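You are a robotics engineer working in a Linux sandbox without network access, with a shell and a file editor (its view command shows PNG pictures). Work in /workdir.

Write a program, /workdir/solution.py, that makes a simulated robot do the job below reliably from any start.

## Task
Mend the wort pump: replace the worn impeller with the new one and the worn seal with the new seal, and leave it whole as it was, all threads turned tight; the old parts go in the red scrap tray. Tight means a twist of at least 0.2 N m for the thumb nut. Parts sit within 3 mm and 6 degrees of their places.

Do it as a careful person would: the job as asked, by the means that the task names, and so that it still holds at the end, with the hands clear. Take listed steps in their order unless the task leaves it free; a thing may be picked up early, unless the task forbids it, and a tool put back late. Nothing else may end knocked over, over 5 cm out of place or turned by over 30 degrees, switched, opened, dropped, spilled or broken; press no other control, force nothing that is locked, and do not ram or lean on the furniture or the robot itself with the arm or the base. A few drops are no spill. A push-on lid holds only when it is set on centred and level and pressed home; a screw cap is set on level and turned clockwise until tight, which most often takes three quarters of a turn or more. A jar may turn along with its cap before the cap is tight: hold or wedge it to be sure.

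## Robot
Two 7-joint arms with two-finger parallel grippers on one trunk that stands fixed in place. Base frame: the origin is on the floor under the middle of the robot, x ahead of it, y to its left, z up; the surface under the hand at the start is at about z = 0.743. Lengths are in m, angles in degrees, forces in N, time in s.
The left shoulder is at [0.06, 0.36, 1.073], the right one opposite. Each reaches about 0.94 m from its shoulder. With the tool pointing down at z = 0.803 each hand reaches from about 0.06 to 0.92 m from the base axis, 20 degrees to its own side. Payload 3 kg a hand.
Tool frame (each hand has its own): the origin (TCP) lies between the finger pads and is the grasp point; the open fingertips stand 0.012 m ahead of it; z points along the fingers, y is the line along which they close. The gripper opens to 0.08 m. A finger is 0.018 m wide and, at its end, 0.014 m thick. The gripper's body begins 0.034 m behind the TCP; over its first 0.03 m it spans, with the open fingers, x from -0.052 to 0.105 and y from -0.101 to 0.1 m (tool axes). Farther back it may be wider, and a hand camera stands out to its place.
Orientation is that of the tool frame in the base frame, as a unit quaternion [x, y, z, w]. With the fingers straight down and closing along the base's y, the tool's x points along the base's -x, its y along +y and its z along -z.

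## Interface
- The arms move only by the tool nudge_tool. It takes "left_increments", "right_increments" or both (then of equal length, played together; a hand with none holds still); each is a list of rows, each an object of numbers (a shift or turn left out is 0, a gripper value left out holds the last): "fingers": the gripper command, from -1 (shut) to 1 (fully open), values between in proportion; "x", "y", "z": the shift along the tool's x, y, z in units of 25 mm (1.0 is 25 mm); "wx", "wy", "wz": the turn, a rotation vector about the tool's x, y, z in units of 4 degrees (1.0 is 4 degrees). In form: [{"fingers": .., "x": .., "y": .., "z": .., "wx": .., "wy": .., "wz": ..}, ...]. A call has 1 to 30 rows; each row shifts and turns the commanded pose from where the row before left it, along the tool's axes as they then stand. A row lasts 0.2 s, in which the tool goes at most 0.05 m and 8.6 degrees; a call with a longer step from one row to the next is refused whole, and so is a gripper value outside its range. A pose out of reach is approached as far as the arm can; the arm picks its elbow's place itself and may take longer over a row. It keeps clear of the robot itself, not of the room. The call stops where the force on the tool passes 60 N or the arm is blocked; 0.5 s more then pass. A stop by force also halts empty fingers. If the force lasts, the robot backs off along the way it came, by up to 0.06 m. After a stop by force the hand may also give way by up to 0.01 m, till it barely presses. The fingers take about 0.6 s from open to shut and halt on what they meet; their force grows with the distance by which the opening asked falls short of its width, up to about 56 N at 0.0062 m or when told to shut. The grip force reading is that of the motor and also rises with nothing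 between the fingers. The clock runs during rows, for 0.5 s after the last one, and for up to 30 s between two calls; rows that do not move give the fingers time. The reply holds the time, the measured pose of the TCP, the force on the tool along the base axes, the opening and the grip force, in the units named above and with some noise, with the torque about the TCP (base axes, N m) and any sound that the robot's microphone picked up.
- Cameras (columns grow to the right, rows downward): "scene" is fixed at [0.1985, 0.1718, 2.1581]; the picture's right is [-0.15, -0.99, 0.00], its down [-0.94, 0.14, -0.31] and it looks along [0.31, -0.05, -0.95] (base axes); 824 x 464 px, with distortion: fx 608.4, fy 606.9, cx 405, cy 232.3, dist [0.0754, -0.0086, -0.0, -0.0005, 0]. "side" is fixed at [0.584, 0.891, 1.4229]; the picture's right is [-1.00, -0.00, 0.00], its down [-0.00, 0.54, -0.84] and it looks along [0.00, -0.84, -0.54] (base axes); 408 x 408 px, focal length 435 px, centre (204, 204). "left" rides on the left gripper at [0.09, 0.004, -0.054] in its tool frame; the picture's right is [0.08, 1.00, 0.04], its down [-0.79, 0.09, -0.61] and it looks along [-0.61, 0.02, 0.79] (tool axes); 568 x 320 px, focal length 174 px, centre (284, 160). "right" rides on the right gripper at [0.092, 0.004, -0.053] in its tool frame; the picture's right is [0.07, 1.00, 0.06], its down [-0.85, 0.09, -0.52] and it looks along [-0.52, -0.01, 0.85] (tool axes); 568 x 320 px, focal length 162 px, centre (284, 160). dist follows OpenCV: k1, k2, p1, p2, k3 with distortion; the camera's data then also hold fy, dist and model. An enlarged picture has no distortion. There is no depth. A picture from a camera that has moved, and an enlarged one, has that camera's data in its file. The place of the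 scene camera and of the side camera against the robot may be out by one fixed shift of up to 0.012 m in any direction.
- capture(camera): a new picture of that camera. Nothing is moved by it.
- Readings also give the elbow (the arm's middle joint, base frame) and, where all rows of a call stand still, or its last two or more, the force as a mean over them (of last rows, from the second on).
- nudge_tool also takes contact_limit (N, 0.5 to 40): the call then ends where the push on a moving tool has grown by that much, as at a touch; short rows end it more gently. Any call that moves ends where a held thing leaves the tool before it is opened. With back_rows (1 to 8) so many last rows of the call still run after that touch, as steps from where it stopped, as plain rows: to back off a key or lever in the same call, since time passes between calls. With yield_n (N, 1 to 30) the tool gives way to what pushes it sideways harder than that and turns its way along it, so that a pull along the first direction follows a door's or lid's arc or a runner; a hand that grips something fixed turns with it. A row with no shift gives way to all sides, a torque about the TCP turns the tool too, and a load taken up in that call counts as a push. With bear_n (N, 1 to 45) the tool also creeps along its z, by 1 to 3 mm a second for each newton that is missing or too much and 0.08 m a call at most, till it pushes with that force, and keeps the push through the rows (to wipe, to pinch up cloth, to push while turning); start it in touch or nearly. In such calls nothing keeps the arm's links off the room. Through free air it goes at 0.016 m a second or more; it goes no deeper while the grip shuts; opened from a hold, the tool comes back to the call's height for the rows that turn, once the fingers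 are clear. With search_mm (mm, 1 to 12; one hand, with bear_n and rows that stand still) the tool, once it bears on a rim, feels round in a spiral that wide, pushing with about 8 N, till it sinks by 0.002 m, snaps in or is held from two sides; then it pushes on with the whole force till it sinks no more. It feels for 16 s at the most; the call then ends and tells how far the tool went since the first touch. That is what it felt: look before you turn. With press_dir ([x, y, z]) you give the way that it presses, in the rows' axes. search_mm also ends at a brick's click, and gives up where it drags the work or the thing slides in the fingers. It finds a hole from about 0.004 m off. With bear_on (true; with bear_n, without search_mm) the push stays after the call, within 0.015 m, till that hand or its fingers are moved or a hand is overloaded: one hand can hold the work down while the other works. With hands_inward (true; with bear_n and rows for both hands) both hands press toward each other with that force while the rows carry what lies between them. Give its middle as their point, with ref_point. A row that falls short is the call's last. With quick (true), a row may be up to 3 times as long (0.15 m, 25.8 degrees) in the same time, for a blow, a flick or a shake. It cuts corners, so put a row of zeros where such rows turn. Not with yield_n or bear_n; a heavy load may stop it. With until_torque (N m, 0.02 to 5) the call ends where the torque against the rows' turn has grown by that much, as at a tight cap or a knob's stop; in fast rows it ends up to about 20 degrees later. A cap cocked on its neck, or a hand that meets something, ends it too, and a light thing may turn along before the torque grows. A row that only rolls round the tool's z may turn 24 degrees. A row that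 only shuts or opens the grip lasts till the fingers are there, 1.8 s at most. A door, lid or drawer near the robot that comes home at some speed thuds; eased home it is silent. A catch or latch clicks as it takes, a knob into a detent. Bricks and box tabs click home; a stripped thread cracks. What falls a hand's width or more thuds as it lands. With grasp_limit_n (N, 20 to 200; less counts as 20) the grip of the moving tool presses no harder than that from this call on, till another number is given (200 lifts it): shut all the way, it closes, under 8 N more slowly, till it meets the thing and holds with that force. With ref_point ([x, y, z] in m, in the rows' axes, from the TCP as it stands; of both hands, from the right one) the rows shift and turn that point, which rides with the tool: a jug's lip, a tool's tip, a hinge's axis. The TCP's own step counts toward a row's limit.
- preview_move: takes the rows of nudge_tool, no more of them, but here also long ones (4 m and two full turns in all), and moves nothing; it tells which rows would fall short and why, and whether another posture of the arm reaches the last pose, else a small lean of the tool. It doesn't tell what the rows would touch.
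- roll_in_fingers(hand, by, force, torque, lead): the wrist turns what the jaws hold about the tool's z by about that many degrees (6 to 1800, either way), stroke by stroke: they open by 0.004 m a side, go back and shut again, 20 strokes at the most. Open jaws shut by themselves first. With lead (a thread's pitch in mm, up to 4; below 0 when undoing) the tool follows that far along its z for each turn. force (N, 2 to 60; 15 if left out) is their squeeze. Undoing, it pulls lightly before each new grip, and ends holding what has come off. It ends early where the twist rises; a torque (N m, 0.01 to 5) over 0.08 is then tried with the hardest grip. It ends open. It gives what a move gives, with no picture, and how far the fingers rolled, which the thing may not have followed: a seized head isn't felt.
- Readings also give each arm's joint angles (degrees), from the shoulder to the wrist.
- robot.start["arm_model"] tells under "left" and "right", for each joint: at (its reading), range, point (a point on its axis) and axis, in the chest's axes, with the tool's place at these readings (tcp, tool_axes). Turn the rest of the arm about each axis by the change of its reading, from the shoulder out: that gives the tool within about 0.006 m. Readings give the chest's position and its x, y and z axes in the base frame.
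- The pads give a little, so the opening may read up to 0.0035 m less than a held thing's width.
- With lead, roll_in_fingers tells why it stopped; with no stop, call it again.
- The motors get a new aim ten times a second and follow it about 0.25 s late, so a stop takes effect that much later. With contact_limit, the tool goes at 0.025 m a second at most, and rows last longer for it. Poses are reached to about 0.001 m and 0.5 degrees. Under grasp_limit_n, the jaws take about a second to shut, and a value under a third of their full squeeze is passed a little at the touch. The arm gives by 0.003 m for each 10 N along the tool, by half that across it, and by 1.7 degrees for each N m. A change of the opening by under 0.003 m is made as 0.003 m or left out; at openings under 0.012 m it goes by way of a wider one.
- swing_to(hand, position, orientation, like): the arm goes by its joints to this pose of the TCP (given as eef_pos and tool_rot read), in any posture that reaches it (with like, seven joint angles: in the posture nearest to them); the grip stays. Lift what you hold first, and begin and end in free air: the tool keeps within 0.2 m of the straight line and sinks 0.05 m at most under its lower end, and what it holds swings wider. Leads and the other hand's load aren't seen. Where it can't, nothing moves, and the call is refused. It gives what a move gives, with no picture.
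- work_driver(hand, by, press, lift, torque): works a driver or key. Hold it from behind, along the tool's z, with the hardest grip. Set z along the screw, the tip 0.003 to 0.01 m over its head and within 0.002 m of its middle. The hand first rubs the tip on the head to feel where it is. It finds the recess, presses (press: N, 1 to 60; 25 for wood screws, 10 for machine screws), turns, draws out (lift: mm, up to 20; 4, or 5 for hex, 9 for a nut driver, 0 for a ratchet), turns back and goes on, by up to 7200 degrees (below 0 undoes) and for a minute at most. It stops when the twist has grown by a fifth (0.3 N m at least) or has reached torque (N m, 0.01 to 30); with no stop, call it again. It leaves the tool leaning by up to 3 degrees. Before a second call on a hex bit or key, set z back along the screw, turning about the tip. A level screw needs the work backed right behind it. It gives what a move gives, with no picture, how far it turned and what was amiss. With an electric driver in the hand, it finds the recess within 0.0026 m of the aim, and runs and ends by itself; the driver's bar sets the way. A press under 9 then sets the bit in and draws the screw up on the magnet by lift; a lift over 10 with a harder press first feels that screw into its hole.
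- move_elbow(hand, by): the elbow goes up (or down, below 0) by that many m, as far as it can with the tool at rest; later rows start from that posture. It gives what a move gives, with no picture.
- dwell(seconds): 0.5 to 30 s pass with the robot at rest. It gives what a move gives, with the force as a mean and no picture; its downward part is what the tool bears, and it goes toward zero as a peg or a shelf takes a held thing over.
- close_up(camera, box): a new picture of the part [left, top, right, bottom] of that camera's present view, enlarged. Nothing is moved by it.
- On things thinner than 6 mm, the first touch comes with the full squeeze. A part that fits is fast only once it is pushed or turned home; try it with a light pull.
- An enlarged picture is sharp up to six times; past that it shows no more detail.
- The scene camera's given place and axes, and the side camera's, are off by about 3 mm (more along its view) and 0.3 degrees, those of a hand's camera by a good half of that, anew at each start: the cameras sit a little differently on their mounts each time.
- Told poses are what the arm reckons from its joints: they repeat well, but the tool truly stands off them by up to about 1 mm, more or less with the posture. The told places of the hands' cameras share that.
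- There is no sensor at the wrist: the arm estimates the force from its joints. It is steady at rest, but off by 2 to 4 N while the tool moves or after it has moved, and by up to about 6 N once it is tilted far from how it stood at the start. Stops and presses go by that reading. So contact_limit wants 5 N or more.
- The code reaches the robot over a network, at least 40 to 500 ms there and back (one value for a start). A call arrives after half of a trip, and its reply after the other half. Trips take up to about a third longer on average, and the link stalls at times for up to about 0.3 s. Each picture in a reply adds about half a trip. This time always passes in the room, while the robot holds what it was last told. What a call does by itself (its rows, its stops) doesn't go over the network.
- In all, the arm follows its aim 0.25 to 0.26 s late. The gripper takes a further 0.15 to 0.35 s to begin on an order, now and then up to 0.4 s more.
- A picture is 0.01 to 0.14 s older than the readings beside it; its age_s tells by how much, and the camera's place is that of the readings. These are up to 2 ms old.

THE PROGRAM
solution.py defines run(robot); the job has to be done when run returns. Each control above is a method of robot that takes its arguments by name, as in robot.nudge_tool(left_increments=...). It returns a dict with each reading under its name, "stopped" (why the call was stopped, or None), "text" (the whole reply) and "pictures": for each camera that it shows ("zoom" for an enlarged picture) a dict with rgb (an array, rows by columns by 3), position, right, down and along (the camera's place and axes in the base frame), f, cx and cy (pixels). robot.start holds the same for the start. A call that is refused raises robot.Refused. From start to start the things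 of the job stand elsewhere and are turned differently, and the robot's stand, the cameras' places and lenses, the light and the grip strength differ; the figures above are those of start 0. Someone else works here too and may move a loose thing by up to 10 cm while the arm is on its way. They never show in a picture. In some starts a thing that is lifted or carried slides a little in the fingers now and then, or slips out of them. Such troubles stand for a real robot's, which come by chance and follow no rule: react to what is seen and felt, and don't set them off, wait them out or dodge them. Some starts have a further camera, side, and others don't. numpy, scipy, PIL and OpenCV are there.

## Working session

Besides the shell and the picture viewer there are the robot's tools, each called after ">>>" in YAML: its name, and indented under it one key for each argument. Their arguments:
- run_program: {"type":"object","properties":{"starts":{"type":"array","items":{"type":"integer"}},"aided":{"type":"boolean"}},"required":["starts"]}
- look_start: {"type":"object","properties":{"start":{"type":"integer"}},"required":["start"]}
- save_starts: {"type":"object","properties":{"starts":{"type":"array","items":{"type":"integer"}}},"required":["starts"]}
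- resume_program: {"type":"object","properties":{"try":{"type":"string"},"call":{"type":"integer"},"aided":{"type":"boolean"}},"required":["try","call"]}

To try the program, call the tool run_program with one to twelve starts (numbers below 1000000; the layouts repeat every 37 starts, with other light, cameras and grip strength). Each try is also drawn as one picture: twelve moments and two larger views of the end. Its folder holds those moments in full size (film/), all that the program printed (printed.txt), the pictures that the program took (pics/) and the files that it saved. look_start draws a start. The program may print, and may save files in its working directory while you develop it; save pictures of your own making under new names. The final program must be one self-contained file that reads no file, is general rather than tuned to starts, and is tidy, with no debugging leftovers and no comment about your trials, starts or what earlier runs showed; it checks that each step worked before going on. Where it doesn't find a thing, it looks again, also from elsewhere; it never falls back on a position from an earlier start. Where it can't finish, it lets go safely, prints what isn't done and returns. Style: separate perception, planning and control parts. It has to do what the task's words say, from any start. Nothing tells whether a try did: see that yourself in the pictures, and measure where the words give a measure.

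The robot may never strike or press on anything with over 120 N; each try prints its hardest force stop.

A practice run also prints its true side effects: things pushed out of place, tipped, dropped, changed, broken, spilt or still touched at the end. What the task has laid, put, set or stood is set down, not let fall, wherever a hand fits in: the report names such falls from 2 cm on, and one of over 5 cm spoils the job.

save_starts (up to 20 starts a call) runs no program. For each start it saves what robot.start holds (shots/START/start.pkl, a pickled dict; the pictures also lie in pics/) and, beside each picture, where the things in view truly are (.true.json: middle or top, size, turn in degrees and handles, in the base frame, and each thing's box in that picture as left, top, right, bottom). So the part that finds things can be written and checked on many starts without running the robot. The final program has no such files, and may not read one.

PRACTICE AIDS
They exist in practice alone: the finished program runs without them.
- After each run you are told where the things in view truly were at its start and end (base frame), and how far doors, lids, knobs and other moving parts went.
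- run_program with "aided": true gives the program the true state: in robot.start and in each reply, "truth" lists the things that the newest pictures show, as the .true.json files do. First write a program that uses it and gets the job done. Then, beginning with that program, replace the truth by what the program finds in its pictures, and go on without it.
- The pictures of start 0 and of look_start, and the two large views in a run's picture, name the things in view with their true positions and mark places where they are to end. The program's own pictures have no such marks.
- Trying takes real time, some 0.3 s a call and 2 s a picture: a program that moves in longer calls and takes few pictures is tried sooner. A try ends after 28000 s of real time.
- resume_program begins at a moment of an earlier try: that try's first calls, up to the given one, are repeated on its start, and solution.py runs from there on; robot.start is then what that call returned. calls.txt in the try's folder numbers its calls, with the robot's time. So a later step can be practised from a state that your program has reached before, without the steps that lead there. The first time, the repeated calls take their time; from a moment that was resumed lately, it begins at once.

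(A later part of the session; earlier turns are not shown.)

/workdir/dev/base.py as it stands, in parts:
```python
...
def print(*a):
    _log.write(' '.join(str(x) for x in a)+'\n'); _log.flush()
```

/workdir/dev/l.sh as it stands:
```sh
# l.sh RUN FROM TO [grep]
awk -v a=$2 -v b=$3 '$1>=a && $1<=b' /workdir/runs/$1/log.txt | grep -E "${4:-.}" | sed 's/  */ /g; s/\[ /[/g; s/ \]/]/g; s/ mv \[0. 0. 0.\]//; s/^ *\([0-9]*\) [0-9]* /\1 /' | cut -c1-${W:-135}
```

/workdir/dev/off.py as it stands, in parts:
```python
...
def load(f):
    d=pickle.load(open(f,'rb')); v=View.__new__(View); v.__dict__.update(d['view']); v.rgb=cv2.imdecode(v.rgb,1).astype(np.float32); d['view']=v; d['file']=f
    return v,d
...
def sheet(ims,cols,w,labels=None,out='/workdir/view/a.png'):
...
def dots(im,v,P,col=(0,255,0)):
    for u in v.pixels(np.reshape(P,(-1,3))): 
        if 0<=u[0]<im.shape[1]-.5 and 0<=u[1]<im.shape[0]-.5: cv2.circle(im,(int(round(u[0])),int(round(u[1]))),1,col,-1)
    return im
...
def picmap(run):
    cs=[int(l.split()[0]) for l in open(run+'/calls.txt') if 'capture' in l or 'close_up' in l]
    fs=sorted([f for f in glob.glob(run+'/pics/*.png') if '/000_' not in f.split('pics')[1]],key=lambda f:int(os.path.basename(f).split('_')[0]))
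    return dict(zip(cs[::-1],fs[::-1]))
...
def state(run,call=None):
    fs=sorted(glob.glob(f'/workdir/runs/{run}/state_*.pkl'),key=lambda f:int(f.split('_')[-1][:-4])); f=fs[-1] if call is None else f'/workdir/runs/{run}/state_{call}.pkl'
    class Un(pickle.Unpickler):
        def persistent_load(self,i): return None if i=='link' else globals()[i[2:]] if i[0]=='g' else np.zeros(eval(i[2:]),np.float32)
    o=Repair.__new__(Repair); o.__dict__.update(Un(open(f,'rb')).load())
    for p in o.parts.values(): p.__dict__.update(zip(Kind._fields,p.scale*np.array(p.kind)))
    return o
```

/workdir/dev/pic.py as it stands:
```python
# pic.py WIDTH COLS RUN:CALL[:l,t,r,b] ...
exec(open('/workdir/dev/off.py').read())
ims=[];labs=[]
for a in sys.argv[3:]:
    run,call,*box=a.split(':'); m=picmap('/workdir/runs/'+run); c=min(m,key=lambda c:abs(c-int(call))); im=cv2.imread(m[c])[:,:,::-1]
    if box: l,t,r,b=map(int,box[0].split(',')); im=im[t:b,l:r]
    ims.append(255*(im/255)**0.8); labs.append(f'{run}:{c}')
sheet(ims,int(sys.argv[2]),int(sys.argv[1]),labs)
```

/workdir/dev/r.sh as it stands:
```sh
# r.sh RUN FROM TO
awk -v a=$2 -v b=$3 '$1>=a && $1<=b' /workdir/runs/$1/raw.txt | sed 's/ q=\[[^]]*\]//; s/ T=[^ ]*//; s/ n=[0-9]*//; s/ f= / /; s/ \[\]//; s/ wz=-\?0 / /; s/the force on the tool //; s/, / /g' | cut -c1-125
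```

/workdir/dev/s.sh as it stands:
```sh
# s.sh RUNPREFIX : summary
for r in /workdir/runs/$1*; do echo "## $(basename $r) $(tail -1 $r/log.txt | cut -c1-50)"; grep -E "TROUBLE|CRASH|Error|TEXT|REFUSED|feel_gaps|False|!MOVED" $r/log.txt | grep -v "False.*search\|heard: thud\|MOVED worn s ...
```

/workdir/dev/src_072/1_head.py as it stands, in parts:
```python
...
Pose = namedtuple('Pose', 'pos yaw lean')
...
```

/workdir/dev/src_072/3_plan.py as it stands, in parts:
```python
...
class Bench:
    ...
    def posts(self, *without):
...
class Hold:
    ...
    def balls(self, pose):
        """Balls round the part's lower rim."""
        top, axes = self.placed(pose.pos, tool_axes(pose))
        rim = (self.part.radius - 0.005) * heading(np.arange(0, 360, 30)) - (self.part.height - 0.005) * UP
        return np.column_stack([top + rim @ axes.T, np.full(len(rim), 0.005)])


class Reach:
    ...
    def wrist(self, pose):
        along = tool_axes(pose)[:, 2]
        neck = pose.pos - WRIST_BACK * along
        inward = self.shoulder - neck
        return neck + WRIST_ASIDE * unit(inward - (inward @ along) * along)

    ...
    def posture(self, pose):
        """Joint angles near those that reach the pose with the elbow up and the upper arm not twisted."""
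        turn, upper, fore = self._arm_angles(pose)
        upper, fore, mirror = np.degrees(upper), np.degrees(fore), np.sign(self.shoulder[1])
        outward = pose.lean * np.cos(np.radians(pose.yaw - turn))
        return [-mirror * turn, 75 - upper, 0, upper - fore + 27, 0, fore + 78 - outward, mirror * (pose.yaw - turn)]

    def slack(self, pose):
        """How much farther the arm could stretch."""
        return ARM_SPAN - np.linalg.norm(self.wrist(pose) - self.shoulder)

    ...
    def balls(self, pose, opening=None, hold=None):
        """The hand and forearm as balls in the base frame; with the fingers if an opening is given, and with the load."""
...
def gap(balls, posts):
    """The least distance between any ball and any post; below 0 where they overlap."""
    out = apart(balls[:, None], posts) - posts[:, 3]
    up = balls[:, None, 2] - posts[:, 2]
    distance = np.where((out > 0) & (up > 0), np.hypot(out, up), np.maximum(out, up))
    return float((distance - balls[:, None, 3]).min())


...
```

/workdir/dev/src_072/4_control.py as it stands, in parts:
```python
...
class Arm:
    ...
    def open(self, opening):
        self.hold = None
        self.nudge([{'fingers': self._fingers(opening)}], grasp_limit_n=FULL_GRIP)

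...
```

```bash
cd /workdir; N=14 sh dev/s.sh 073; sh dev/l.sh 073_start41 270 360
```

```text
## 073_start31  869 1654 ===== draw the hands back
340 !MOVED new impeller [0.471 0.365 0.753] -> [0.392 0.375 0.753] -175.0 -25.0 180
340 TROUBLE the new impeller slipped out of the fingers
437 press_home False z 8.5 
688 feel_gaps [1.8 2. 1.8] 
869 feel_gaps [0. -0.2 -0.1] 
## 073_start33  867 1567 ===== draw the hands back
341 accept False worn seal [0.727 -0.167 0.743] tilt 0/0 ERR [0.4 0.8 0.1] confirm 0.00
658 feel_gaps [0.8 0.7 0.8] 
867 feel_gaps [0.1 -0. 0.1] 
## 073_start35 1058 1736 ===== draw the hands back
176 !MOVED thumb nut [0.486 0.26 0.754] -> [0.522 0.029 0.755] -121.0 -63.0 175
176 TROUBLE the nut 2 slipped out of the fingers
362 accept False worn seal [0.778 -0.018 0.739] tilt 0/0 ERR [-0.7 0.3 -0.1] confirm 0.00
392 !MOVED new impeller [0.755 0.441 0.755] -> [0.773 0.481 0.763] -79.0 -12.0 106
392 TROUBLE the new impeller slipped out of the fingers
426 grasp False l y89 l12 w62.2 new impeller [0.759 0.473 0.754] tilt 78/77 ERR [-0.1 -0.9 -0.1] dy -12.2 
449 grasp False l y34 l12 w61.5 new impeller [0.788 0.417 0.754] tilt 78/77 ERR [-0.1 -1.9 -0.1] dy -10.9 
472 grasp False l y-55 l-42 w61.9 new impeller [0.745 0.459 0.754] tilt 78/77 ERR [-0.3 -0.7 -0.1] dy -16.5 
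509 TROUBLE the new impeller could not be got into the left hand
599 TROUBLE the cover slipped out of the fingers
785 !MOVED thumb nut [0.514 0.365 0.754] -> [0.561 0.357 0.754] 129.0 87.0 83
786 !MOVED thumb nut [0.561 0.357 0.754] -> [0.579 0.353 0.756] 87.0 108.0 62
787 !MOVED thumb nut [0.579 0.353 0.756] -> [0.607 0.348 0.745] 108.0 93.0 77
791 grasp False l y-44 l0 w45.6 nut 3 [0.526 0.361 0.754] tilt 0/77 ERR [-80.8 12.9 9.1] 
## 073_start36  944 1791 ===== draw the hands back
344 TEXT left hand out of reach, approached as far as the arm can: row 1 (row 1: the arm is stretched; short b
344 TROUBLE something is in the way of the worn seal
399 !MOVED new impeller [0.577 0.106 0.761] -> [0.605 0.131 0.761] -85.0 -85.0 0
400 !MOVED new impeller [0.605 0.131 0.761] -> [0.615 0.14 0.761] -85.0 -84.0 0
400 accept False new impeller [0.576 0.105 0.762] tilt 0/0 ERR [-38.8 -35. 0.5] dy -0.8 confirm 0.00
690 feel_gaps [1.4 1.3 1.3] 
944 feel_gaps [0.3 0.2 0.3] 
## 073_start41  353  691 TROUBLE something is in the way of the c
323 TROUBLE something is in the way of the cover
329 TROUBLE something is in the way of the cover
335 TROUBLE something is in the way of the cover
341 TROUBLE something is in the way of the cover
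347 TROUBLE something is in the way of the cover
353 TROUBLE something is in the way of the cover
## 073_start54  989 1955 ===== draw the hands back
303 !MOVED thumb nut [0.635 0.216 0.755] -> [0.535 0.136 0.75] 68.0 80.0 84
303 TROUBLE the nut 3 slipped out of the fingers
304 !MOVED thumb nut [0.535 0.136 0.75] -> [0.549 0.133 0.746] 80.0 81.0 77
432 accept False worn seal [0.693 -0.334 0.741] tilt 0/0 ERR [-4.5 -3.7 1.3] confirm 0.00
493 press_home False z -0.2 
533 !MOVED pump cover [0.4255 0.0051 0.769] -> [0.4215 0.0173 0.769] -104.0 -95.0 0
533 TROUBLE the cover slipped out of the fingers
813 feel_gaps [2.1 1.9 2.] 
989 feel_gaps [0.2 0.4 0.] 
## 073_start61  918 1782 ===== draw the hands back
339 !MOVED worn impeller [0.543 -0.096 0.77] -> [0.572 -0.077 0.773] -77.0 -57.0 88
339 TROUBLE the worn impeller slipped out of the fingers
340 !MOVED worn impeller [0.572 -0.077 0.773] -> [0.557 -0.087 0.768] -57.0 -59.0 77
739 feel_gaps [1.3 1.4 1.4] 
918 feel_gaps [0.1 0.2 0.4] 
## 073_start64  937 2021 ===== draw the hands back
379 accept False worn seal [0.767 -0.304 0.744] tilt 0/0 ERR [1.8 0.1 0.6] confirm 0.00
719 feel_gaps [2.1 2. 2.1] 
937 feel_gaps [0.1 0.2 -0.2] 
298 gauge r y215 l0 w25.5 nut 3 [0.72 -0.015 0.94] tilt 0/0 ERR [0.7 -0.3 1.1] sup 0.97
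301 gauge r y215 l0 w25.5 nut 3 [0.485 -0.01 0.814] tilt 1/0 ERR [0.1 0.9 1.1] sup 0.99
308 accept True nut 3 [0.485 -0.012 0.753] tilt 0/0 ERR [0.2 -0.7 0.7] mv [-0. -1. 0.] confirm 0.98
308 ===== take the cover off
312 accept True cover [0.767 -0.002 0.901] tilt 0/0 ERR [-0.7 0. 0.8] dy 0.2 mv [-0.8 0.9 0.] confirm 0.76
316 gauge r y-55 l0 w21.8 cover [0.768 -0.003 0.901] tilt 0/0 ERR [0.1 -0.8 0.8] dy -0.9 sup 0.73
316 grasp True r y-55 l0 w21.8 cover [0.768 -0.003 0.901] tilt 0/0 ERR [0.1 -0.8 0.8] dy -0.9 
321 gauge r y-55 l0 w21.8 cover [0.604 -0.445 0.824] tilt 0/0 ERR [0.3 -0.4 0.5] dy 0.1 sup 0.98
323 !SLID pump cover [0.5 0.3 18.5] [2.2 -0.5 39.2] tilt 0 0
323 TROUBLE something is in the way of the cover
327 gauge r y-55 l0 w21.4 cover [0.604 -0.445 0.825] tilt 0/0 ERR [1.5 -1.7 20.9] dy -0.8 mv [0.1 -0. -0.5] sup 0.35
329 TROUBLE something is in the way of the cover
333 gauge r y-55 l0 w21.4 cover [0.604 -0.445 0.825] tilt 0/1 ERR [1.2 -1.6 20.9] dy -0.2 mv [0. 0.1 0.] sup 0.37
335 TROUBLE something is in the way of the cover
339 gauge r y-55 l0 w21.4 cover [0.605 -0.446 0.825] tilt 0/0 ERR [1.6 -1.7 20.6] dy -0.2 mv [-0.1 0.2 -0.1] sup 0.36
341 TROUBLE something is in the way of the cover
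345 gauge r y-55 l0 w21.4 cover [0.605 -0.445 0.825] tilt 0/0 ERR [1. -2.1 21.1] dy -0.3 mv [-0.1 0.2 -0.3] sup 0.36
347 TROUBLE something is in the way of the cover
351 gauge r y-55 l0 w21.4 cover [0.605 -0.445 0.825] tilt 0/0 ERR [1.5 -2.2 21.7] dy -0.7 mv [-0.1 0.1 -0.] sup 0.37
353 TROUBLE something is in the way of the cover
```

View /workdir/runs/073_start41/film.png

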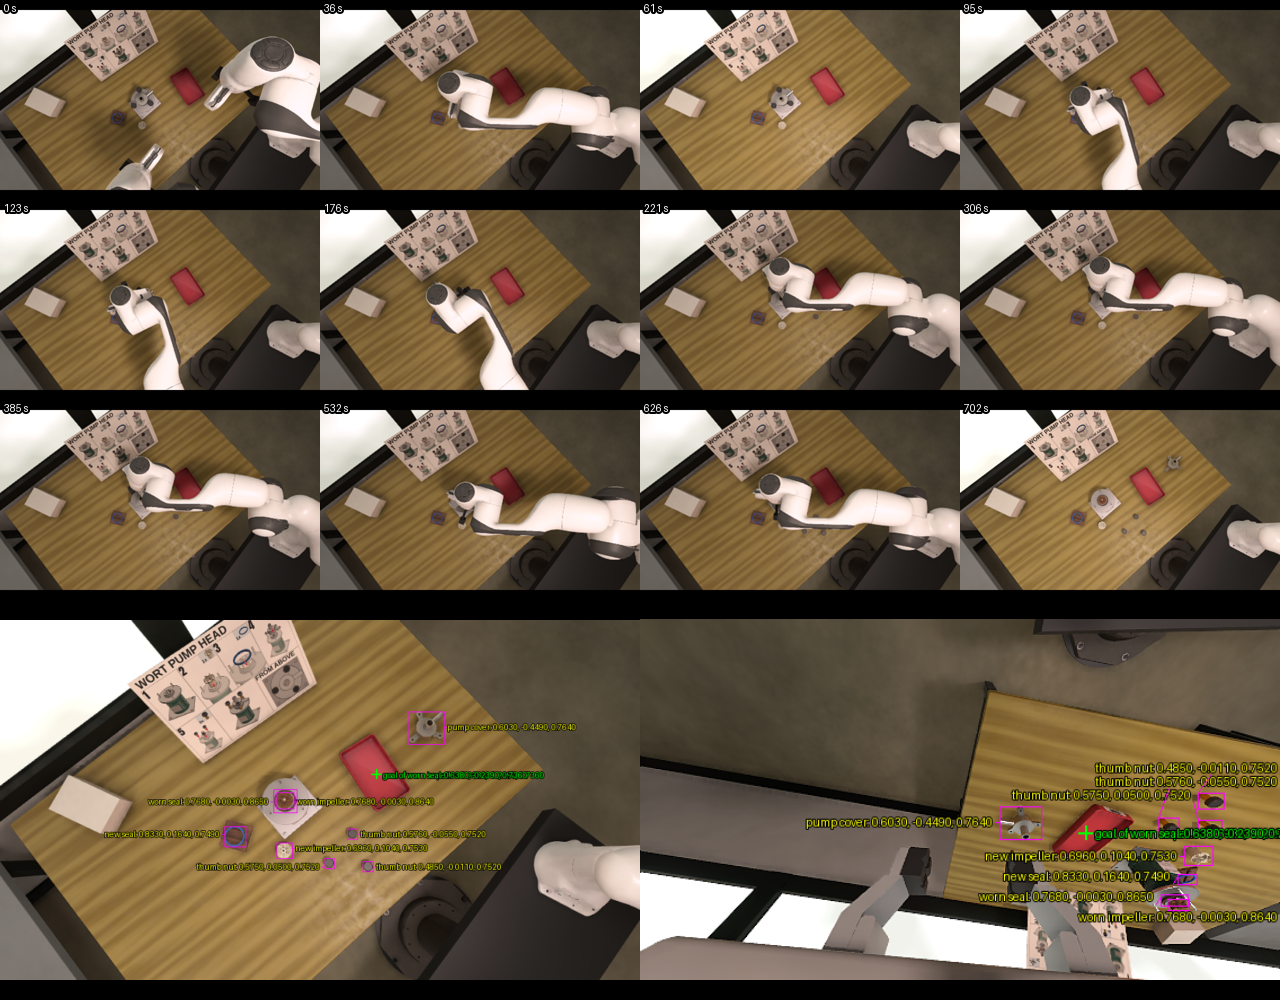

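```bash
cd /workdir && sh dev/l.sh 073_start35 372 580 | grep -v "SLID\|gauge" | sed 's/new impeller/NI/; s/ mv \[[^]]*\]//' | head -70; sh dev/r.sh 073_start41 319 330; sh dev/l.sh 073_start36 338 352; sh dev/r.sh 073_start36 340 345
```

```text
374 grasp True l y-41 l12 w47.3 NI [0.64 0.374 0.755] tilt 0/0 ERR [1.3 -1.8 0.2] dy -0.4 
384 accept True NI [0.754 0.44 0.755] tilt 0/0 ERR [-1.2 -1.4 0.2] dy -0.5 confirm 0.85
387 accept True NI [0.755 0.439 0.755] tilt 0/0 ERR [0.3 -1.8 0.2] dy -0.6 confirm 0.90
391 grasp True l y-26 l0 w47.3 NI [0.756 0.439 0.755] tilt 0/0 ERR [1.2 -2.1 0.2] dy -0.4 
392 !MOVED NI [0.755 0.441 0.755] -> [0.773 0.481 0.763] -79.0 -12.0 106
392 TEXT heard: thud
392 TROUBLE the NI slipped out of the fingers
400 accept True NI [0.791 0.521 0.755] tilt 180/106 ERR [17.6 39.5 -7.8] dy 8.4 search 0.95
400 ===== fit the NI
403 accept True NI [0.793 0.521 0.755] tilt 180/106 ERR [20. 40.3 -7.8] dy -11.0 confirm 0.53
408 grasp True l y-30 l26 w32.3 NI [0.793 0.521 0.755] tilt 180/180 ERR [2.1 -2.5 0.2] dy 19.0 
420 accept True NI [0.759 0.474 0.754] tilt 78/77 ERR [-0.2 0.2 -0.1] dy 2.0 confirm 0.97
422 accept True NI [0.759 0.473 0.754] tilt 78/77 ERR [-0.1 -0.9 -0.1] dy -12.2 confirm 0.78
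426 grasp False l y89 l12 w62.2 NI [0.759 0.473 0.754] tilt 78/77 ERR [-0.1 -0.9 -0.1] dy -12.2 
428 accept True NI [0.76 0.474 0.754] tilt 78/77 ERR [0.6 0.1 -0.1] dy 2.3 confirm 0.91
432 grasp True l y-1 l0 w49.6 NI [0.76 0.474 0.754] tilt 78/77 ERR [0.6 -0.8 0.9] dy 2.3 
442 accept True NI [0.79 0.419 0.754] tilt 78/77 ERR [1.5 0.3 -0.1] dy -29.3 confirm 0.83
445 accept True NI [0.788 0.417 0.754] tilt 78/77 ERR [-0.1 -1.9 -0.1] dy -10.9 confirm 0.82
449 grasp False l y34 l12 w61.5 NI [0.788 0.417 0.754] tilt 78/77 ERR [-0.1 -1.9 -0.1] dy -10.9 
452 accept True NI [0.79 0.418 0.754] tilt 78/77 ERR [2.2 -1.1 -0.1] dy -29.2 confirm 0.89
456 grasp True l y-56 l0 w50.0 NI [0.79 0.418 0.754] tilt 78/77 ERR [1.8 -2.4 -0.1] dy -29.2 
466 accept True NI [0.743 0.46 0.754] tilt 78/77 ERR [-2.2 -0.3 -0.1] dy -16.7 confirm 0.90
468 accept True NI [0.745 0.459 0.754] tilt 78/77 ERR [-0.3 -0.7 -0.1] dy -16.5 confirm 0.91
472 grasp False l y-55 l-42 w61.9 NI [0.745 0.459 0.754] tilt 78/77 ERR [-0.3 -0.7 -0.1] dy -16.5 
475 accept True NI [0.744 0.46 0.754] tilt 78/77 ERR [-1. -0.3 -0.1] dy -6.0 confirm 0.54
480 grasp True l y-55 l0 w46.6 NI [0.744 0.46 0.754] tilt 77/77 ERR [0.2 -0.1 0.9] dy -7.0 
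491 accept True NI [0.738 0.425 0.754] tilt 78/77 ERR [-2. -2.3 -0.1] dy -7.5 confirm 0.58
493 accept True NI [0.739 0.425 0.754] tilt 78/77 ERR [-0.7 -2. -0.1] dy -9.4 confirm 0.77
497 grasp True l y-147 l12 w47.6 NI [0.739 0.425 0.754] tilt 78/77 ERR [-0.8 -1.9 -0.1] dy -9.4 
509 accept True NI [0.754 0.443 0.755] tilt 0/0 ERR [0.2 -0.6 0.2] dy 0.0 confirm 0.94
509 TROUBLE the NI could not be got into the left hand
512 ===== fit the NI
514 accept True NI [0.755 0.442 0.755] tilt 0/0 ERR [1.1 -2.1 0.2] dy -0.6 confirm 0.88
518 grasp True l y-14 l0 w47.3 NI [0.755 0.443 0.755] tilt 0/0 ERR [0.9 -1.4 0.2] dy 0.0 
523 enter l y-30 l0 w47.3 NI [0.692 0.256 0.899] tilt 0/0 ERR [0. -1.5 -0.5] dy 0.0 
536 press_home True z 0.5 
536 ===== fit the new seal
540 accept True new seal [0.618 0.491 0.751] tilt 0/0 ERR [1.6 -1.6 -1.1] confirm 1.00
544 grasp True l y-30 l0 w4.8 new seal [0.618 0.492 0.752] tilt 1/0 ERR [1.3 -1.4 -0.] 
556 accept True new seal [0.693 0.256 0.887] tilt 17/17 ERR [-0.4 -2.9 0.5] look_on_pump 0.82
559 right_seal new seal [0.693 0.256 0.887] tilt 17/8 ERR [-0.4 -1.9 2.5] 
564 accept True new seal [0.692 0.255 0.885] tilt 8/8 ERR [-0.7 -2.7 0.9] look_on_pump 0.82
567 right_seal new seal [0.692 0.255 0.885] tilt 8/4 ERR [1.3 -2.7 0.9] 
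570 accept True new seal [0.692 0.255 0.883] tilt 4/4 ERR [0.7 -2.8 -0.5] look_on_pump 0.76
577 press_home True z -0.0 
319 r dz=49.4 p=[0.6044 -0.4451 0.9238] F=[0.1 0.6 -1.5] w=0.0218 
320 r dz=81.7 p=[0.6043 -0.445 0.8422] F=[0.3 0.0 -1.4] w=0.0218 
322 r dz=29.8 p=[0.6048 -0.4448 0.813] F=[-0.2 -0.5 -1.5] w=0.0218 
323 r dz=18.0 [7] p=[0.6057 -0.4442 0.8032] F=[0.3 -0.8 -1.4] w=0.0214 : changed by as much as was asked; the 
324 r dz=-60.0 p=[0.6043 -0.4442 0.8627] F=[0.1 -0.4 -3.1] w=0.0214 
325 r dz=20.5 p=[0.6033 -0.4453 0.8431] F=[-0.3 -1.5 -1.8] w=0.0214 
327 r dz=0.0 f=-1.0 [200] p=[0.6034 -0.4453 0.8426] F=[-0.8 -0.7 -1.8] w=0.0214 
328 r dz=30.4 p=[0.6054 -0.4442 0.8128] F=[0.0 -1.2 -2.2] w=0.0214 
329 r dz=18.0 [7] p=[0.6057 -0.4443 0.8034] F=[-0.4 -0.1 1.1] w=0.0214 : changed by as much as was asked; the 
330 r dz=-60.0 p=[0.6052 -0.4442 0.8628] F=[0.8 -1.2 -2.9] w=0.0214 
340 !SLID worn seal [1.5 -26.1 11.3] [1.2 -26.2 11.5] tilt 14 8
341 check_tray True l y-78 l17 w4.6 worn seal [0.601 -0.266 0.814] tilt 14/8 ERR [1.3 -1.2 -3.5] 
342 gauge l y-78 l17 w4.6 worn seal [0.6 -0.265 0.818] tilt 7/7 ERR [0.5 -0.4 0.5] mv [-0.5 1.1 4.] sup 0.81
344 TEXT left hand out of reach, approached as far as the arm can: row 1 (row 1: the arm is stretched; short by 0.004 m and 0.0 degrees
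344 TROUBLE something is in the way of the worn seal
345 !SLID worn seal [1.2 -26.2 11.5] [0.9 -26.3 11.1] tilt 8 5
349 gauge l y-78 l12 w4.6 worn seal [0.725 0.303 0.808] tilt 4/4 ERR [0.4 0.4 0.] mv [-0.1 0.7 0.8] sup 0.81
340 l dz=153.5 wz=-15 p=[0.6252 -0.2575 0.8284] F=[-0.4 1.2 -0.4] w=0.0046 
343 l dz=37.5 p=[0.6246 -0.2582 0.7905] F=[-0.4 -0.9 0.0] w=0.0046 
344 l dz=17.6 [7] p=[0.6245 -0.2582 0.7903] F=[-0.4 -0.9 -0.2] w=0.0046 
345 l dz=-58.9 p=[0.6245 -0.256 0.8509] F=[-1.4 0.5 -0.4] w=0.0046 
```

```bash
cd /workdir && cat dev/off.py; cat dev/t_cmp.py; grep -h SLID runs/0[5-7]*/log.txt | grep -v "^ *[0-9]* *[0-9]* *!SLID.*tilt [0-9]\{2,3\} " | sed 's/  */ /g; s/\[ /[/g; s/ \]/]/g' | awk '{print}' | python3 -c "
import sys,re,numpy as np
for l in sys.stdin:
    a,b=[np.array(x.split(),float) for x in re.findall(r'\[([^]]*)\]',l)]
    if np.linalg.norm(a-b)>5: print(l.split('SLID')[1].split('[')[0],(b-a).round(0),l.split('tilt')[1].strip())
" | sort | head -60
```

```text
import glob,pickle,sys,os,time,json
import numpy as np, cv2
np.set_printoptions(suppress=True,precision=4,linewidth=200)
exec(''.join(open(f).read() for f in sorted(glob.glob('/workdir/src/*.py'))))
def load(f):
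    d=pickle.load(open(f,'rb')); v=View.__new__(View); v.__dict__.update(d['view']); v.rgb=cv2.imdecode(v.rgb,1).astype(np.float32); d['view']=v; d['file']=f
    return v,d
def files(tag,runs='*'): return sorted(glob.glob(f'/workdir/runs/{runs}/v[0-9][0-9][0-9]_{tag}.pkl'))
def true_top(t): return np.array([*t['centre'][:2], t['foot_top_z'][1]])
def true_pump(T):
    nuts=np.array([t['centre'] for t in T['thumb nut']]); cv=T['pump cover'][0]
    table=T['new impeller'][0]['foot_top_z'][0]; k=(cv['foot_top_z'][1]-table)/COVER_Z
    if len(nuts)==3: foot=at((nuts-STUD_CIRCLE*k*heading(cv['yaw']+STUD_ANGLES).mean(0)).mean(0),table)
    else: foot=at(cv['centre']-0.006*k*heading(cv['yaw']),table)
    return Pump(foot,k,cv['yaw'])
def run_pump(f): return true_pump(pickle.load(open(sorted(glob.glob(os.path.dirname(f)+'/v*_scene.pkl'))[0],'rb'))['truth'])
def name(f): return f.split('/')[-2].replace('_start','s')+'/'+f.split('/')[-1][1:4]
def sheet(ims,cols,w,labels=None,out='/workdir/view/a.png'):
    o=[]
    for i,im in enumerate(ims):
        im=np.clip(im,0,255).astype(np.uint8)
        if im.ndim==2: im=np.dstack([im]*3)
        im=cv2.resize(im[:,:,::-1],(w,int(im.shape[0]*w/im.shape[1])),interpolation=cv2.INTER_AREA if w<im.shape[1] else cv2.INTER_CUBIC)
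        if labels: cv2.putText(im,str(labels[i]),(3,12),0,0.4,(0,255,255),1)
        o.append(im)
    rows=[]
    for i in range(0,len(o),cols):
        r=o[i:i+cols]; h=max(x.shape[0] for x in r)
        rows.append(np.hstack([np.pad(x,((0,h-x.shape[0]),(0,0),(0,0))) for x in r]+[np.zeros((h,w,3),np.uint8)]*(cols-len(r))))
    cv2.imwrite(out,np.vstack(rows))
def ortho(v,c,half,step):
    g=np.arange(-half,half+step/2,step); P=c+np.stack(np.meshgrid(g,g,[0.],indexing='ij'),-1)[:,:,0]
    u=v.pixels(P).astype(np.float32); return cv2.remap(v.rgb,u[...,0],u[...,1],cv2.INTER_LINEAR)
def dots(im,v,P,col=(0,255,0)):
    for u in v.pixels(np.reshape(P,(-1,3))): 
        if 0<=u[0]<im.shape[1]-.5 and 0<=u[1]<im.shape[0]-.5: cv2.circle(im,(int(round(u[0])),int(round(u[1]))),1,col,-1)
    return im
def crop(v,P,size=400,gamma=0.7):
    u=v.pixels(P); m=(u.min(0)+u.max(0))/2; h=min(np.ptp(u,axis=0).max()*0.62,300); s=size/(2*h)
    im=cv2.warpAffine(255*(v.rgb/255)**gamma,np.array([[s,0,size/2-s*m[0]],[0,s,size/2-s*m[1]]]),(size,size),flags=cv2.INTER_CUBIC)
    for q,ok in zip((u-m)*s+size/2,v.shows(P)): cv2.circle(im,(int(round(q[0])),int(round(q[1]))),1,(0,255,0) if ok else (255,0,0),-1)
    return im
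import functools
@functools.lru_cache(None)
def picmap(run):
    cs=[int(l.split()[0]) for l in open(run+'/calls.txt') if 'capture' in l or 'close_up' in l]
    fs=sorted([f for f in glob.glob(run+'/pics/*.png') if '/000_' not in f.split('pics')[1]],key=lambda f:int(os.path.basename(f).split('_')[0]))
    return dict(zip(cs[::-1],fs[::-1]))
def unplain(x,run):
    if isinstance(x,tuple) and len(x)==2 and isinstance(x[0],str) and x[0].startswith('@'):
        c=globals()[x[0][1:]]
        if c is View:
            v=View.__new__(View); v.__dict__.update(x[1]); n=v.call
            fs=[f'{run}/pics/000_{v.cam}.png'] if n==0 else [picmap(run)[n]]
            v.file=fs[0]; v.rgb=cv2.imread(fs[0])[:,:,::-1].astype(np.float32); return v
        if issubclass(c,tuple):
            return min((NUT,COVER,IMPELLER,SEAL),key=lambda k:abs(k.radius-x[1][0])) if c is Kind else c(*[unplain(v,run) for v in x[1]])
        o=c.__new__(c); o.__dict__.update(unplain(x[1],run))
        if c is Part: o.__dict__.update(zip(Kind._fields,o.scale*np.array(o.kind)))
        return o
    if isinstance(x,dict): return {k:unplain(v,run) for k,v in x.items()}
    if isinstance(x,(list,tuple)): return type(x)(unplain(v,run) for v in x)
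    return x
def recs(pat,fn=None,test=None):
    for run in sorted(glob.glob(f'/workdir/runs/{pat}')):
        if not os.path.exists(run+'/rec.pkl'): continue
        with open(run+'/rec.pkl','rb') as h:
            while True:
                try: r=pickle.load(h)
                except EOFError: break
                r['run']=run; r['name']=next((a[1]['name'] for a in r['args'] if isinstance(a,tuple) and isinstance(a[0],str) and a[0]=='@Part'),None); r['id']=run.split('/')[-1].replace('_start','s')+'/%d'%r['call']
                if (fn is None or r['fn'] in fn) and (test is None or test(r)):
                    r['args']=unplain(r['args'],run); r['out']=unplain(r['out'],run); yield r
def tname(part): return 'thumb nut' if part.kind == NUT else 'pump cover' if part.kind == COVER else part.name
def tmid(t):
    c=np.array(t.get('centre',t.get('top')))
    return c-0.0063*heading(t['yaw']) if t['name']=='pump cover' and t['tilt']<10 else c
def serr(r,part,s):
    m=s.top-part.height/2*s.axes[:,2]; ts=r['truth'].get(tname(part))
    if not ts: return np.zeros(3)*np.nan,None
    t=min(ts,key=lambda t:np.linalg.norm(tmid(t)-m)); return ((m-tmid(t))*1000).round(1),t
def show(v,part,s,size=300):
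    return crop(v,carried(outline_of(part)((v.place-s.top)@s.axes),s.top,s.axes)[:,0],size)
def state(run,call=None):
    fs=sorted(glob.glob(f'/workdir/runs/{run}/state_*.pkl'),key=lambda f:int(f.split('_')[-1][:-4])); f=fs[-1] if call is None else f'/workdir/runs/{run}/state_{call}.pkl'
    class Un(pickle.Unpickler):
        def persistent_load(self,i): return None if i=='link' else globals()[i[2:]] if i[0]=='g' else np.zeros(eval(i[2:]),np.float32)
    o=Repair.__new__(Repair); o.__dict__.update(Un(open(f,'rb')).load())
    for p in o.parts.values(): p.__dict__.update(zip(Kind._fields,p.scale*np.array(p.kind)))
    return o
import sys
exec(open('/workdir/dev/off.py').read())
new=dict(EDGES); g=dict(globals()); exec(open('/workdir/dev/src_060/2b_parts.py').read(),g); old=g['EDGES']
from collections import defaultdict
res=defaultdict(list)
for pat in ('057*','060*'):
  for r in recs(pat,['find_resting','find_held'],test=lambda r:r['name'] in('cover','new impeller','worn impeller') and (r['fn']=='find_held' or (r['args'][2]==0 and r['args'][4]<0.03))):
    part=r['args'][1]; part.top_radius=part.radius
    if tname(part) not in r['fresh'] or r['out'][0].support<0.4: continue
    e,t=serr(r,part,r['out'][0])
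    if np.linalg.norm(e)>8 or len(res[r['fn'],r['name']])>22: continue
    row=[]
    for E in (old,new):
        EDGES.update(E); s=globals()[r['fn']](*r['args'])[0]; row+=[s.support,np.linalg.norm(serr(r,part,s)[0]),abs(wrap(bearing(s.axes[:,0])-t['yaw']-(23 if part.kind is IMPELLER else 0),60))]
    res[r['fn'],r['name']].append(row)
for k,v in res.items(): v=np.array(v); print(k,len(v),v.mean(0).round(2),v.min(0).round(2)[[0,3]],v.max(0).round(1)[[1,2,4,5]])
 pump cover  [ 2. -1. 21.] 0 0
 pump cover  [ 5. -0.  4.] 0 82
 pump cover  [-2.  5. -2.] 0 82
 pump cover  [-2. -6. -2.] 0 81
 pump cover  [-2. -6. -2.] 0 82
 pump cover  [-2. -6. -2.] 0 82
 pump cover  [-2. -6. -2.] 0 82
 pump cover  [-3.  6. -3.] 0 82
 pump cover  [-3. -6. -2.] 0 82
 pump cover  [-5. -0. -4.] 0 82
 worn impeller  [ 0. -1. 18.] 0 1
 worn impeller  [ 2. -1. 23.] 0 2
```

```bash
cd /workdir && for r in "423 426" "446 449" "469 472" "494 497" "403 407"; do sh dev/r.sh 073_start35 $r; done; grep -h "pump \[" runs/073_start35/log.txt; python3 dev/pic.py 420 3 073_start35:422 073_start35:445 073_start35:468 073_start35:497 073_start41:321 073_start41:326
```

```text
423 l dz=24.1 wz=-1 p=[0.7591 0.4567 0.7971] F=[0.9 0.1 0.0] w=0.0622 
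424 l dz=34.2 [7] p=[0.7624 0.4567 0.7709] F=[-0.3 -0.9 -0.9] w=0.0622 
425 l dz=0.0 f=0.542 [200] p=[0.7625 0.4567 0.7709] F=[-0.4 -1.1 -0.8] w=0.0622 
426 l dz=-58.4 wz=1 p=[0.7585 0.4579 0.8216] F=[1.1 -1.0 -0.8] w=0.0622 
446 l dz=23.9 wz=2 p=[0.7742 0.4096 0.7975] F=[1.5 0.1 -0.1] w=0.0615 
447 l dz=34.2 [7] p=[0.7764 0.4095 0.7698] F=[1.0 -0.3 0.4] w=0.0615 
448 l dz=0.0 f=0.542 [200] p=[0.7764 0.4095 0.7699] F=[1.3 -0.1 0.6] w=0.0615 
449 l dz=-58.1 wz=-2 p=[0.7758 0.4106 0.8222] F=[1.5 -0.4 -1.1] w=0.0615 
469 l dz=17.7 p=[0.7552 0.4451 0.7966] F=[0.6 -0.3 -0.4] w=0.0619 
470 l dz=26.0 [7] p=[0.7617 0.4457 0.7905] F=[-0.7 -1.1 -1.9] w=0.0619  the arm was blocked (forearm on something outside); t
471 l dz=0.0 f=0.542 [200] p=[0.7616 0.4456 0.7905] F=[-0.7 -0.4 -1.5] w=0.0619 
472 l dz=-20.4 wz=1 p=[0.7525 0.4442 0.82] F=[0.2 -0.4 -1.6] w=0.0619 
494 l dz=24.2 wz=2 p=[0.7525 0.4343 0.7976] F=[0.8 0.4 0.3] w=0.0615 
495 l dz=34.2 [7] p=[0.7523 0.4336 0.7623] F=[0.1 0.2 1.0] w=0.0615 
496 l dz=0.0 f=-1.0 [200] p=[0.7524 0.4336 0.7625] F=[0.1 -0.3 0.6] w=0.0476 
404 l dz=22.4 p=[0.7911 0.5229 0.8106] F=[2.0 -0.4 0.4] w=0.0622 
405 l dz=31.5 [7] p=[0.7908 0.5228 0.7755] F=[2.5 -0.1 1.0] w=0.0622 
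406 l dz=0.0 f=-1.0 [200] p=[0.7908 0.5229 0.7756] F=[3.0 0.0 0.9] w=0.0323 
  36   46 pump [0.6919 0.2561 0.7322] 1.0612 -77.6 table err 0.2 fitter left clutter 543
```

View /workdir/view/a.png

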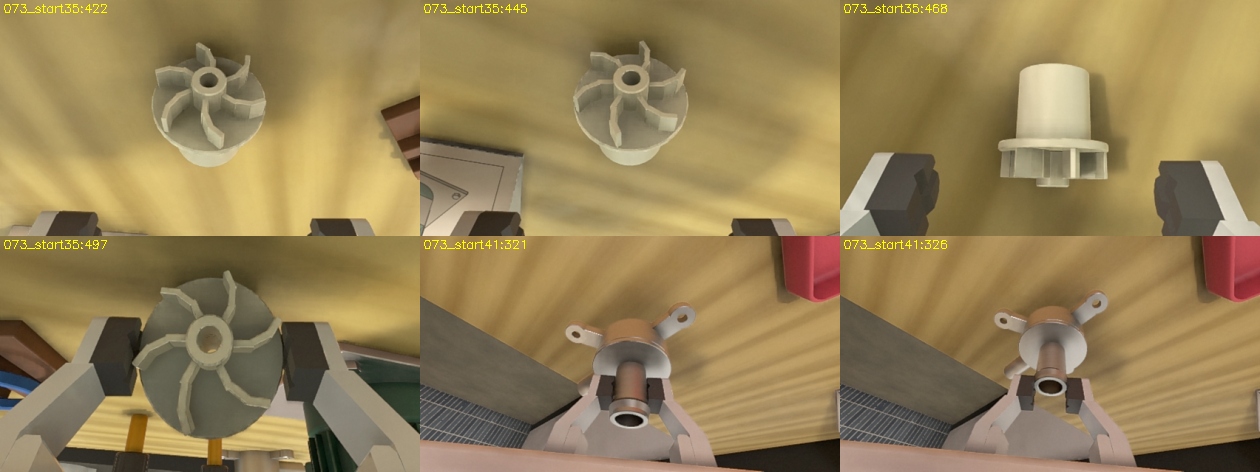

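```bash
cd /workdir && awk '$1==424 || $1==447 || $1==470 || $1==495|| $1==423' runs/073_start35/raw.txt | cut -c1-260; ls runs/073_start35/film; grep -n "capture" runs/073_start35/calls.txt | head -12; python3 - <<'E'
exec(open('/workdir/dev/off.py').read())
o=state('073_start35',400); b=o.bench; r=o.hands.arms['left'].reach
v=o.hands.overview; v.rgb=cv2.imread(picmap('/workdir/runs/073_start35')[v.call])[:,:,::-1].astype(np.float32)
im=v.rgb.copy()
for p in b.clutter: 
    if p[2]>b.table_z+0.01: dots(im,v,p[:3],(0,int(min(255,(p[2]-b.table_z)*900)),255))
for pose,c in ((Pose(np.array([0.7591,0.4567,0.762]),89,12),(255,0,0)),(Pose(np.array([0.7742,0.4096,0.762]),34,12),(0,255,0)),(Pose(np.array([0.7617,0.4457,0.7905]),-55,-42),(255,255,0))):
    B=r.balls(pose,0.062); print(gap(B,b.posts(o.parts['new impeller'])), r.wrist(pose), r.slack(pose), np.round(r.posture(pose))); dots(im,v,B[:,:3],c)
sheet([im],1,1200)
E
```

```text
423 l n=3 dz=24.1 wz=-1 f= [] p=[0.7591, 0.4567, 0.7971] F=[0.9, 0.1, 0.0] T=-0.07 w=0.0622 q=[ 19  53 -30  77] 
424 l n=9 dz=34.2 wz=0 f= [7] p=[0.7624, 0.4567, 0.7709] F=[-0.3, -0.9, -0.9] T=-0.02 w=0.0622 q=[ 18  57 -29  78] 
447 l n=9 dz=34.2 wz=0 f= [7] p=[0.7764, 0.4095, 0.7698] F=[1.0, -0.3, 0.4] T=-0.14 w=0.0615 q=[  8  51 -13  26] 
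470 l n=9 dz=26.0 wz=0 f= [7] p=[0.7617, 0.4457, 0.7905] F=[-0.7, -1.1, -1.9] T=-0.29 w=0.0619 q=[  6  71 -10 -46]  the arm was blocked (forearm on something outside); the comm
495 l n=9 dz=34.2 wz=0 f= [7] p=[0.7523, 0.4336, 0.7623] F=[0.1, 0.2, 1.0] T=-0.01 w=0.0615 q=[ -26   60   25 -145] 
00_0s.png
01_42s.png
02_115s.png
03_185s.png
04_289s.png
05_442s.png
06_644s.png
07_765s.png
08_947s.png
09_1149s.png
10_1539s.png
11_1741s.png
5:5 7.7 s capture
7:7 8.3 s capture
8:8 8.4 s capture
9:9 8.4 s capture
28:28 46.0 s capture
29:29 46.1 s capture
30:30 46.2 s capture
183:183 304.1 s capture
292:292 491.1 s capture
354:354 593.4 s capture
366:366 610.2 s capture
399:399 653.2 s capture
0.026223052814147645 [0.6704 0.41   0.9634] 0.09090496217921307 [-5. 52.  0. 88.  0. 39. 84.]
0.003772462443671975 [0.6519 0.3856 0.9492] 0.10791581323460253 [-2. 50.  0. 93.  0. 26. 32.]
0.018116777890985578 [0.7606 0.3215 0.9781] 0.005091406721220992 [  3.  71.   0.  48.   0.  87. -52.]
```

View /workdir/view/a.png

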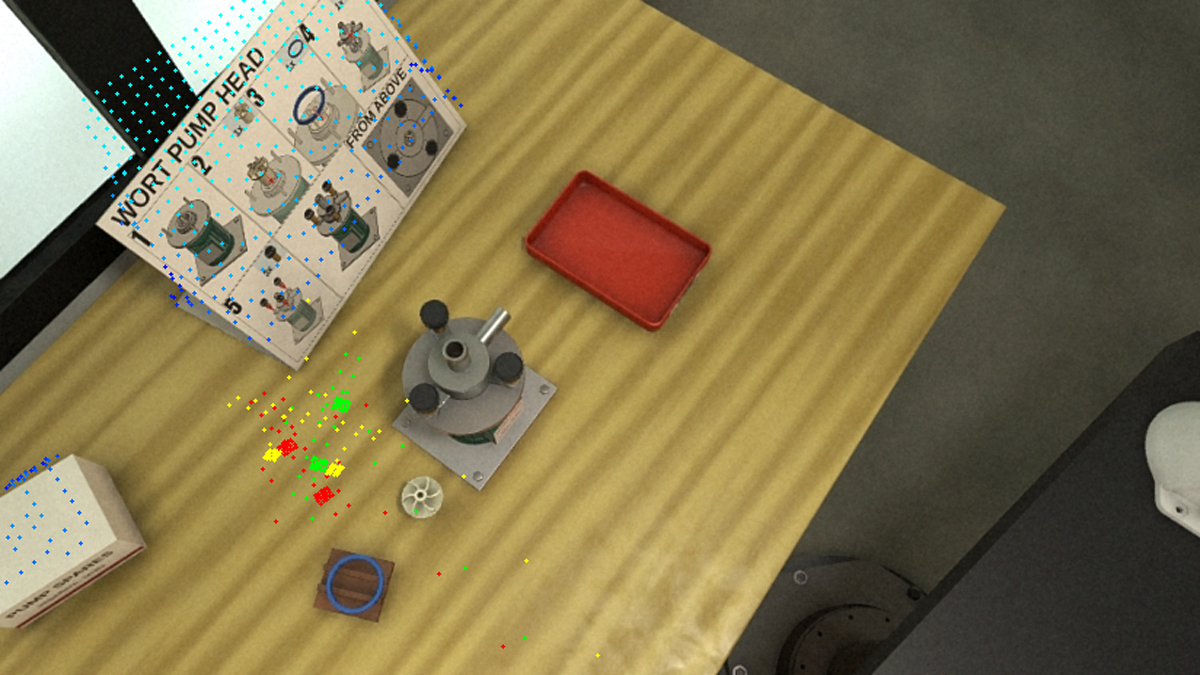

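```bash
cd /workdir && python3 - <<'E'
exec(open('/workdir/dev/off.py').read())
fs=['runs/073_start35/film/02_115s.png','runs/073_start35/film/07_765s.png']+sorted(glob.glob('runs/073_start41/film/*'))[4:7:2]
sheet([cv2.imread(f)[:,:,::-1] for f in fs],2,620,[f[5:] for f in fs])
import pickle
m=pickle.load(open('shots/36/start.pkl','rb'))['arm_model']['right']
for k,v in m.items(): print(k,v)
E
```

```text
at [6.08, -14.26, 4.35, 112.59, 1.11, 81.64, 10.12]
range [[-164.0, 164.0], [-99.0, 99.0], [-164.0, 164.0], [6.0, 174.0], [-164.0, 164.0], [-33.0, 179.0], [-209.0, 119.0]]
point [[0.06, -0.36, 0.0], [0.06, -0.36, 0.0], [-0.0174, -0.3682, 0.3063], [0.0612, -0.3536, 0.3265], [0.4467, -0.2831, 0.3522], [0.4467, -0.2831, 0.3522], [0.5333, -0.2676, 0.2452]]
axis [[0.0, 0.0, 1.0], [-0.1058, 0.9944, 0.0], [-0.2449, -0.0261, 0.9692], [-0.1786, 0.9837, -0.0187], [0.9739, 0.1741, -0.1456], [-0.1759, 0.9844, 0.0005], [-0.0003, 0.0004, -1.0]]
slides [False, False, False, False, False, False, False]
tcp [0.5333, -0.2675, 0.1452]
tool_axes [[-1.0, -0.0002, 0.0003], [-0.0002, 1.0, 0.0004], [-0.0003, 0.0004, -1.0]]
```

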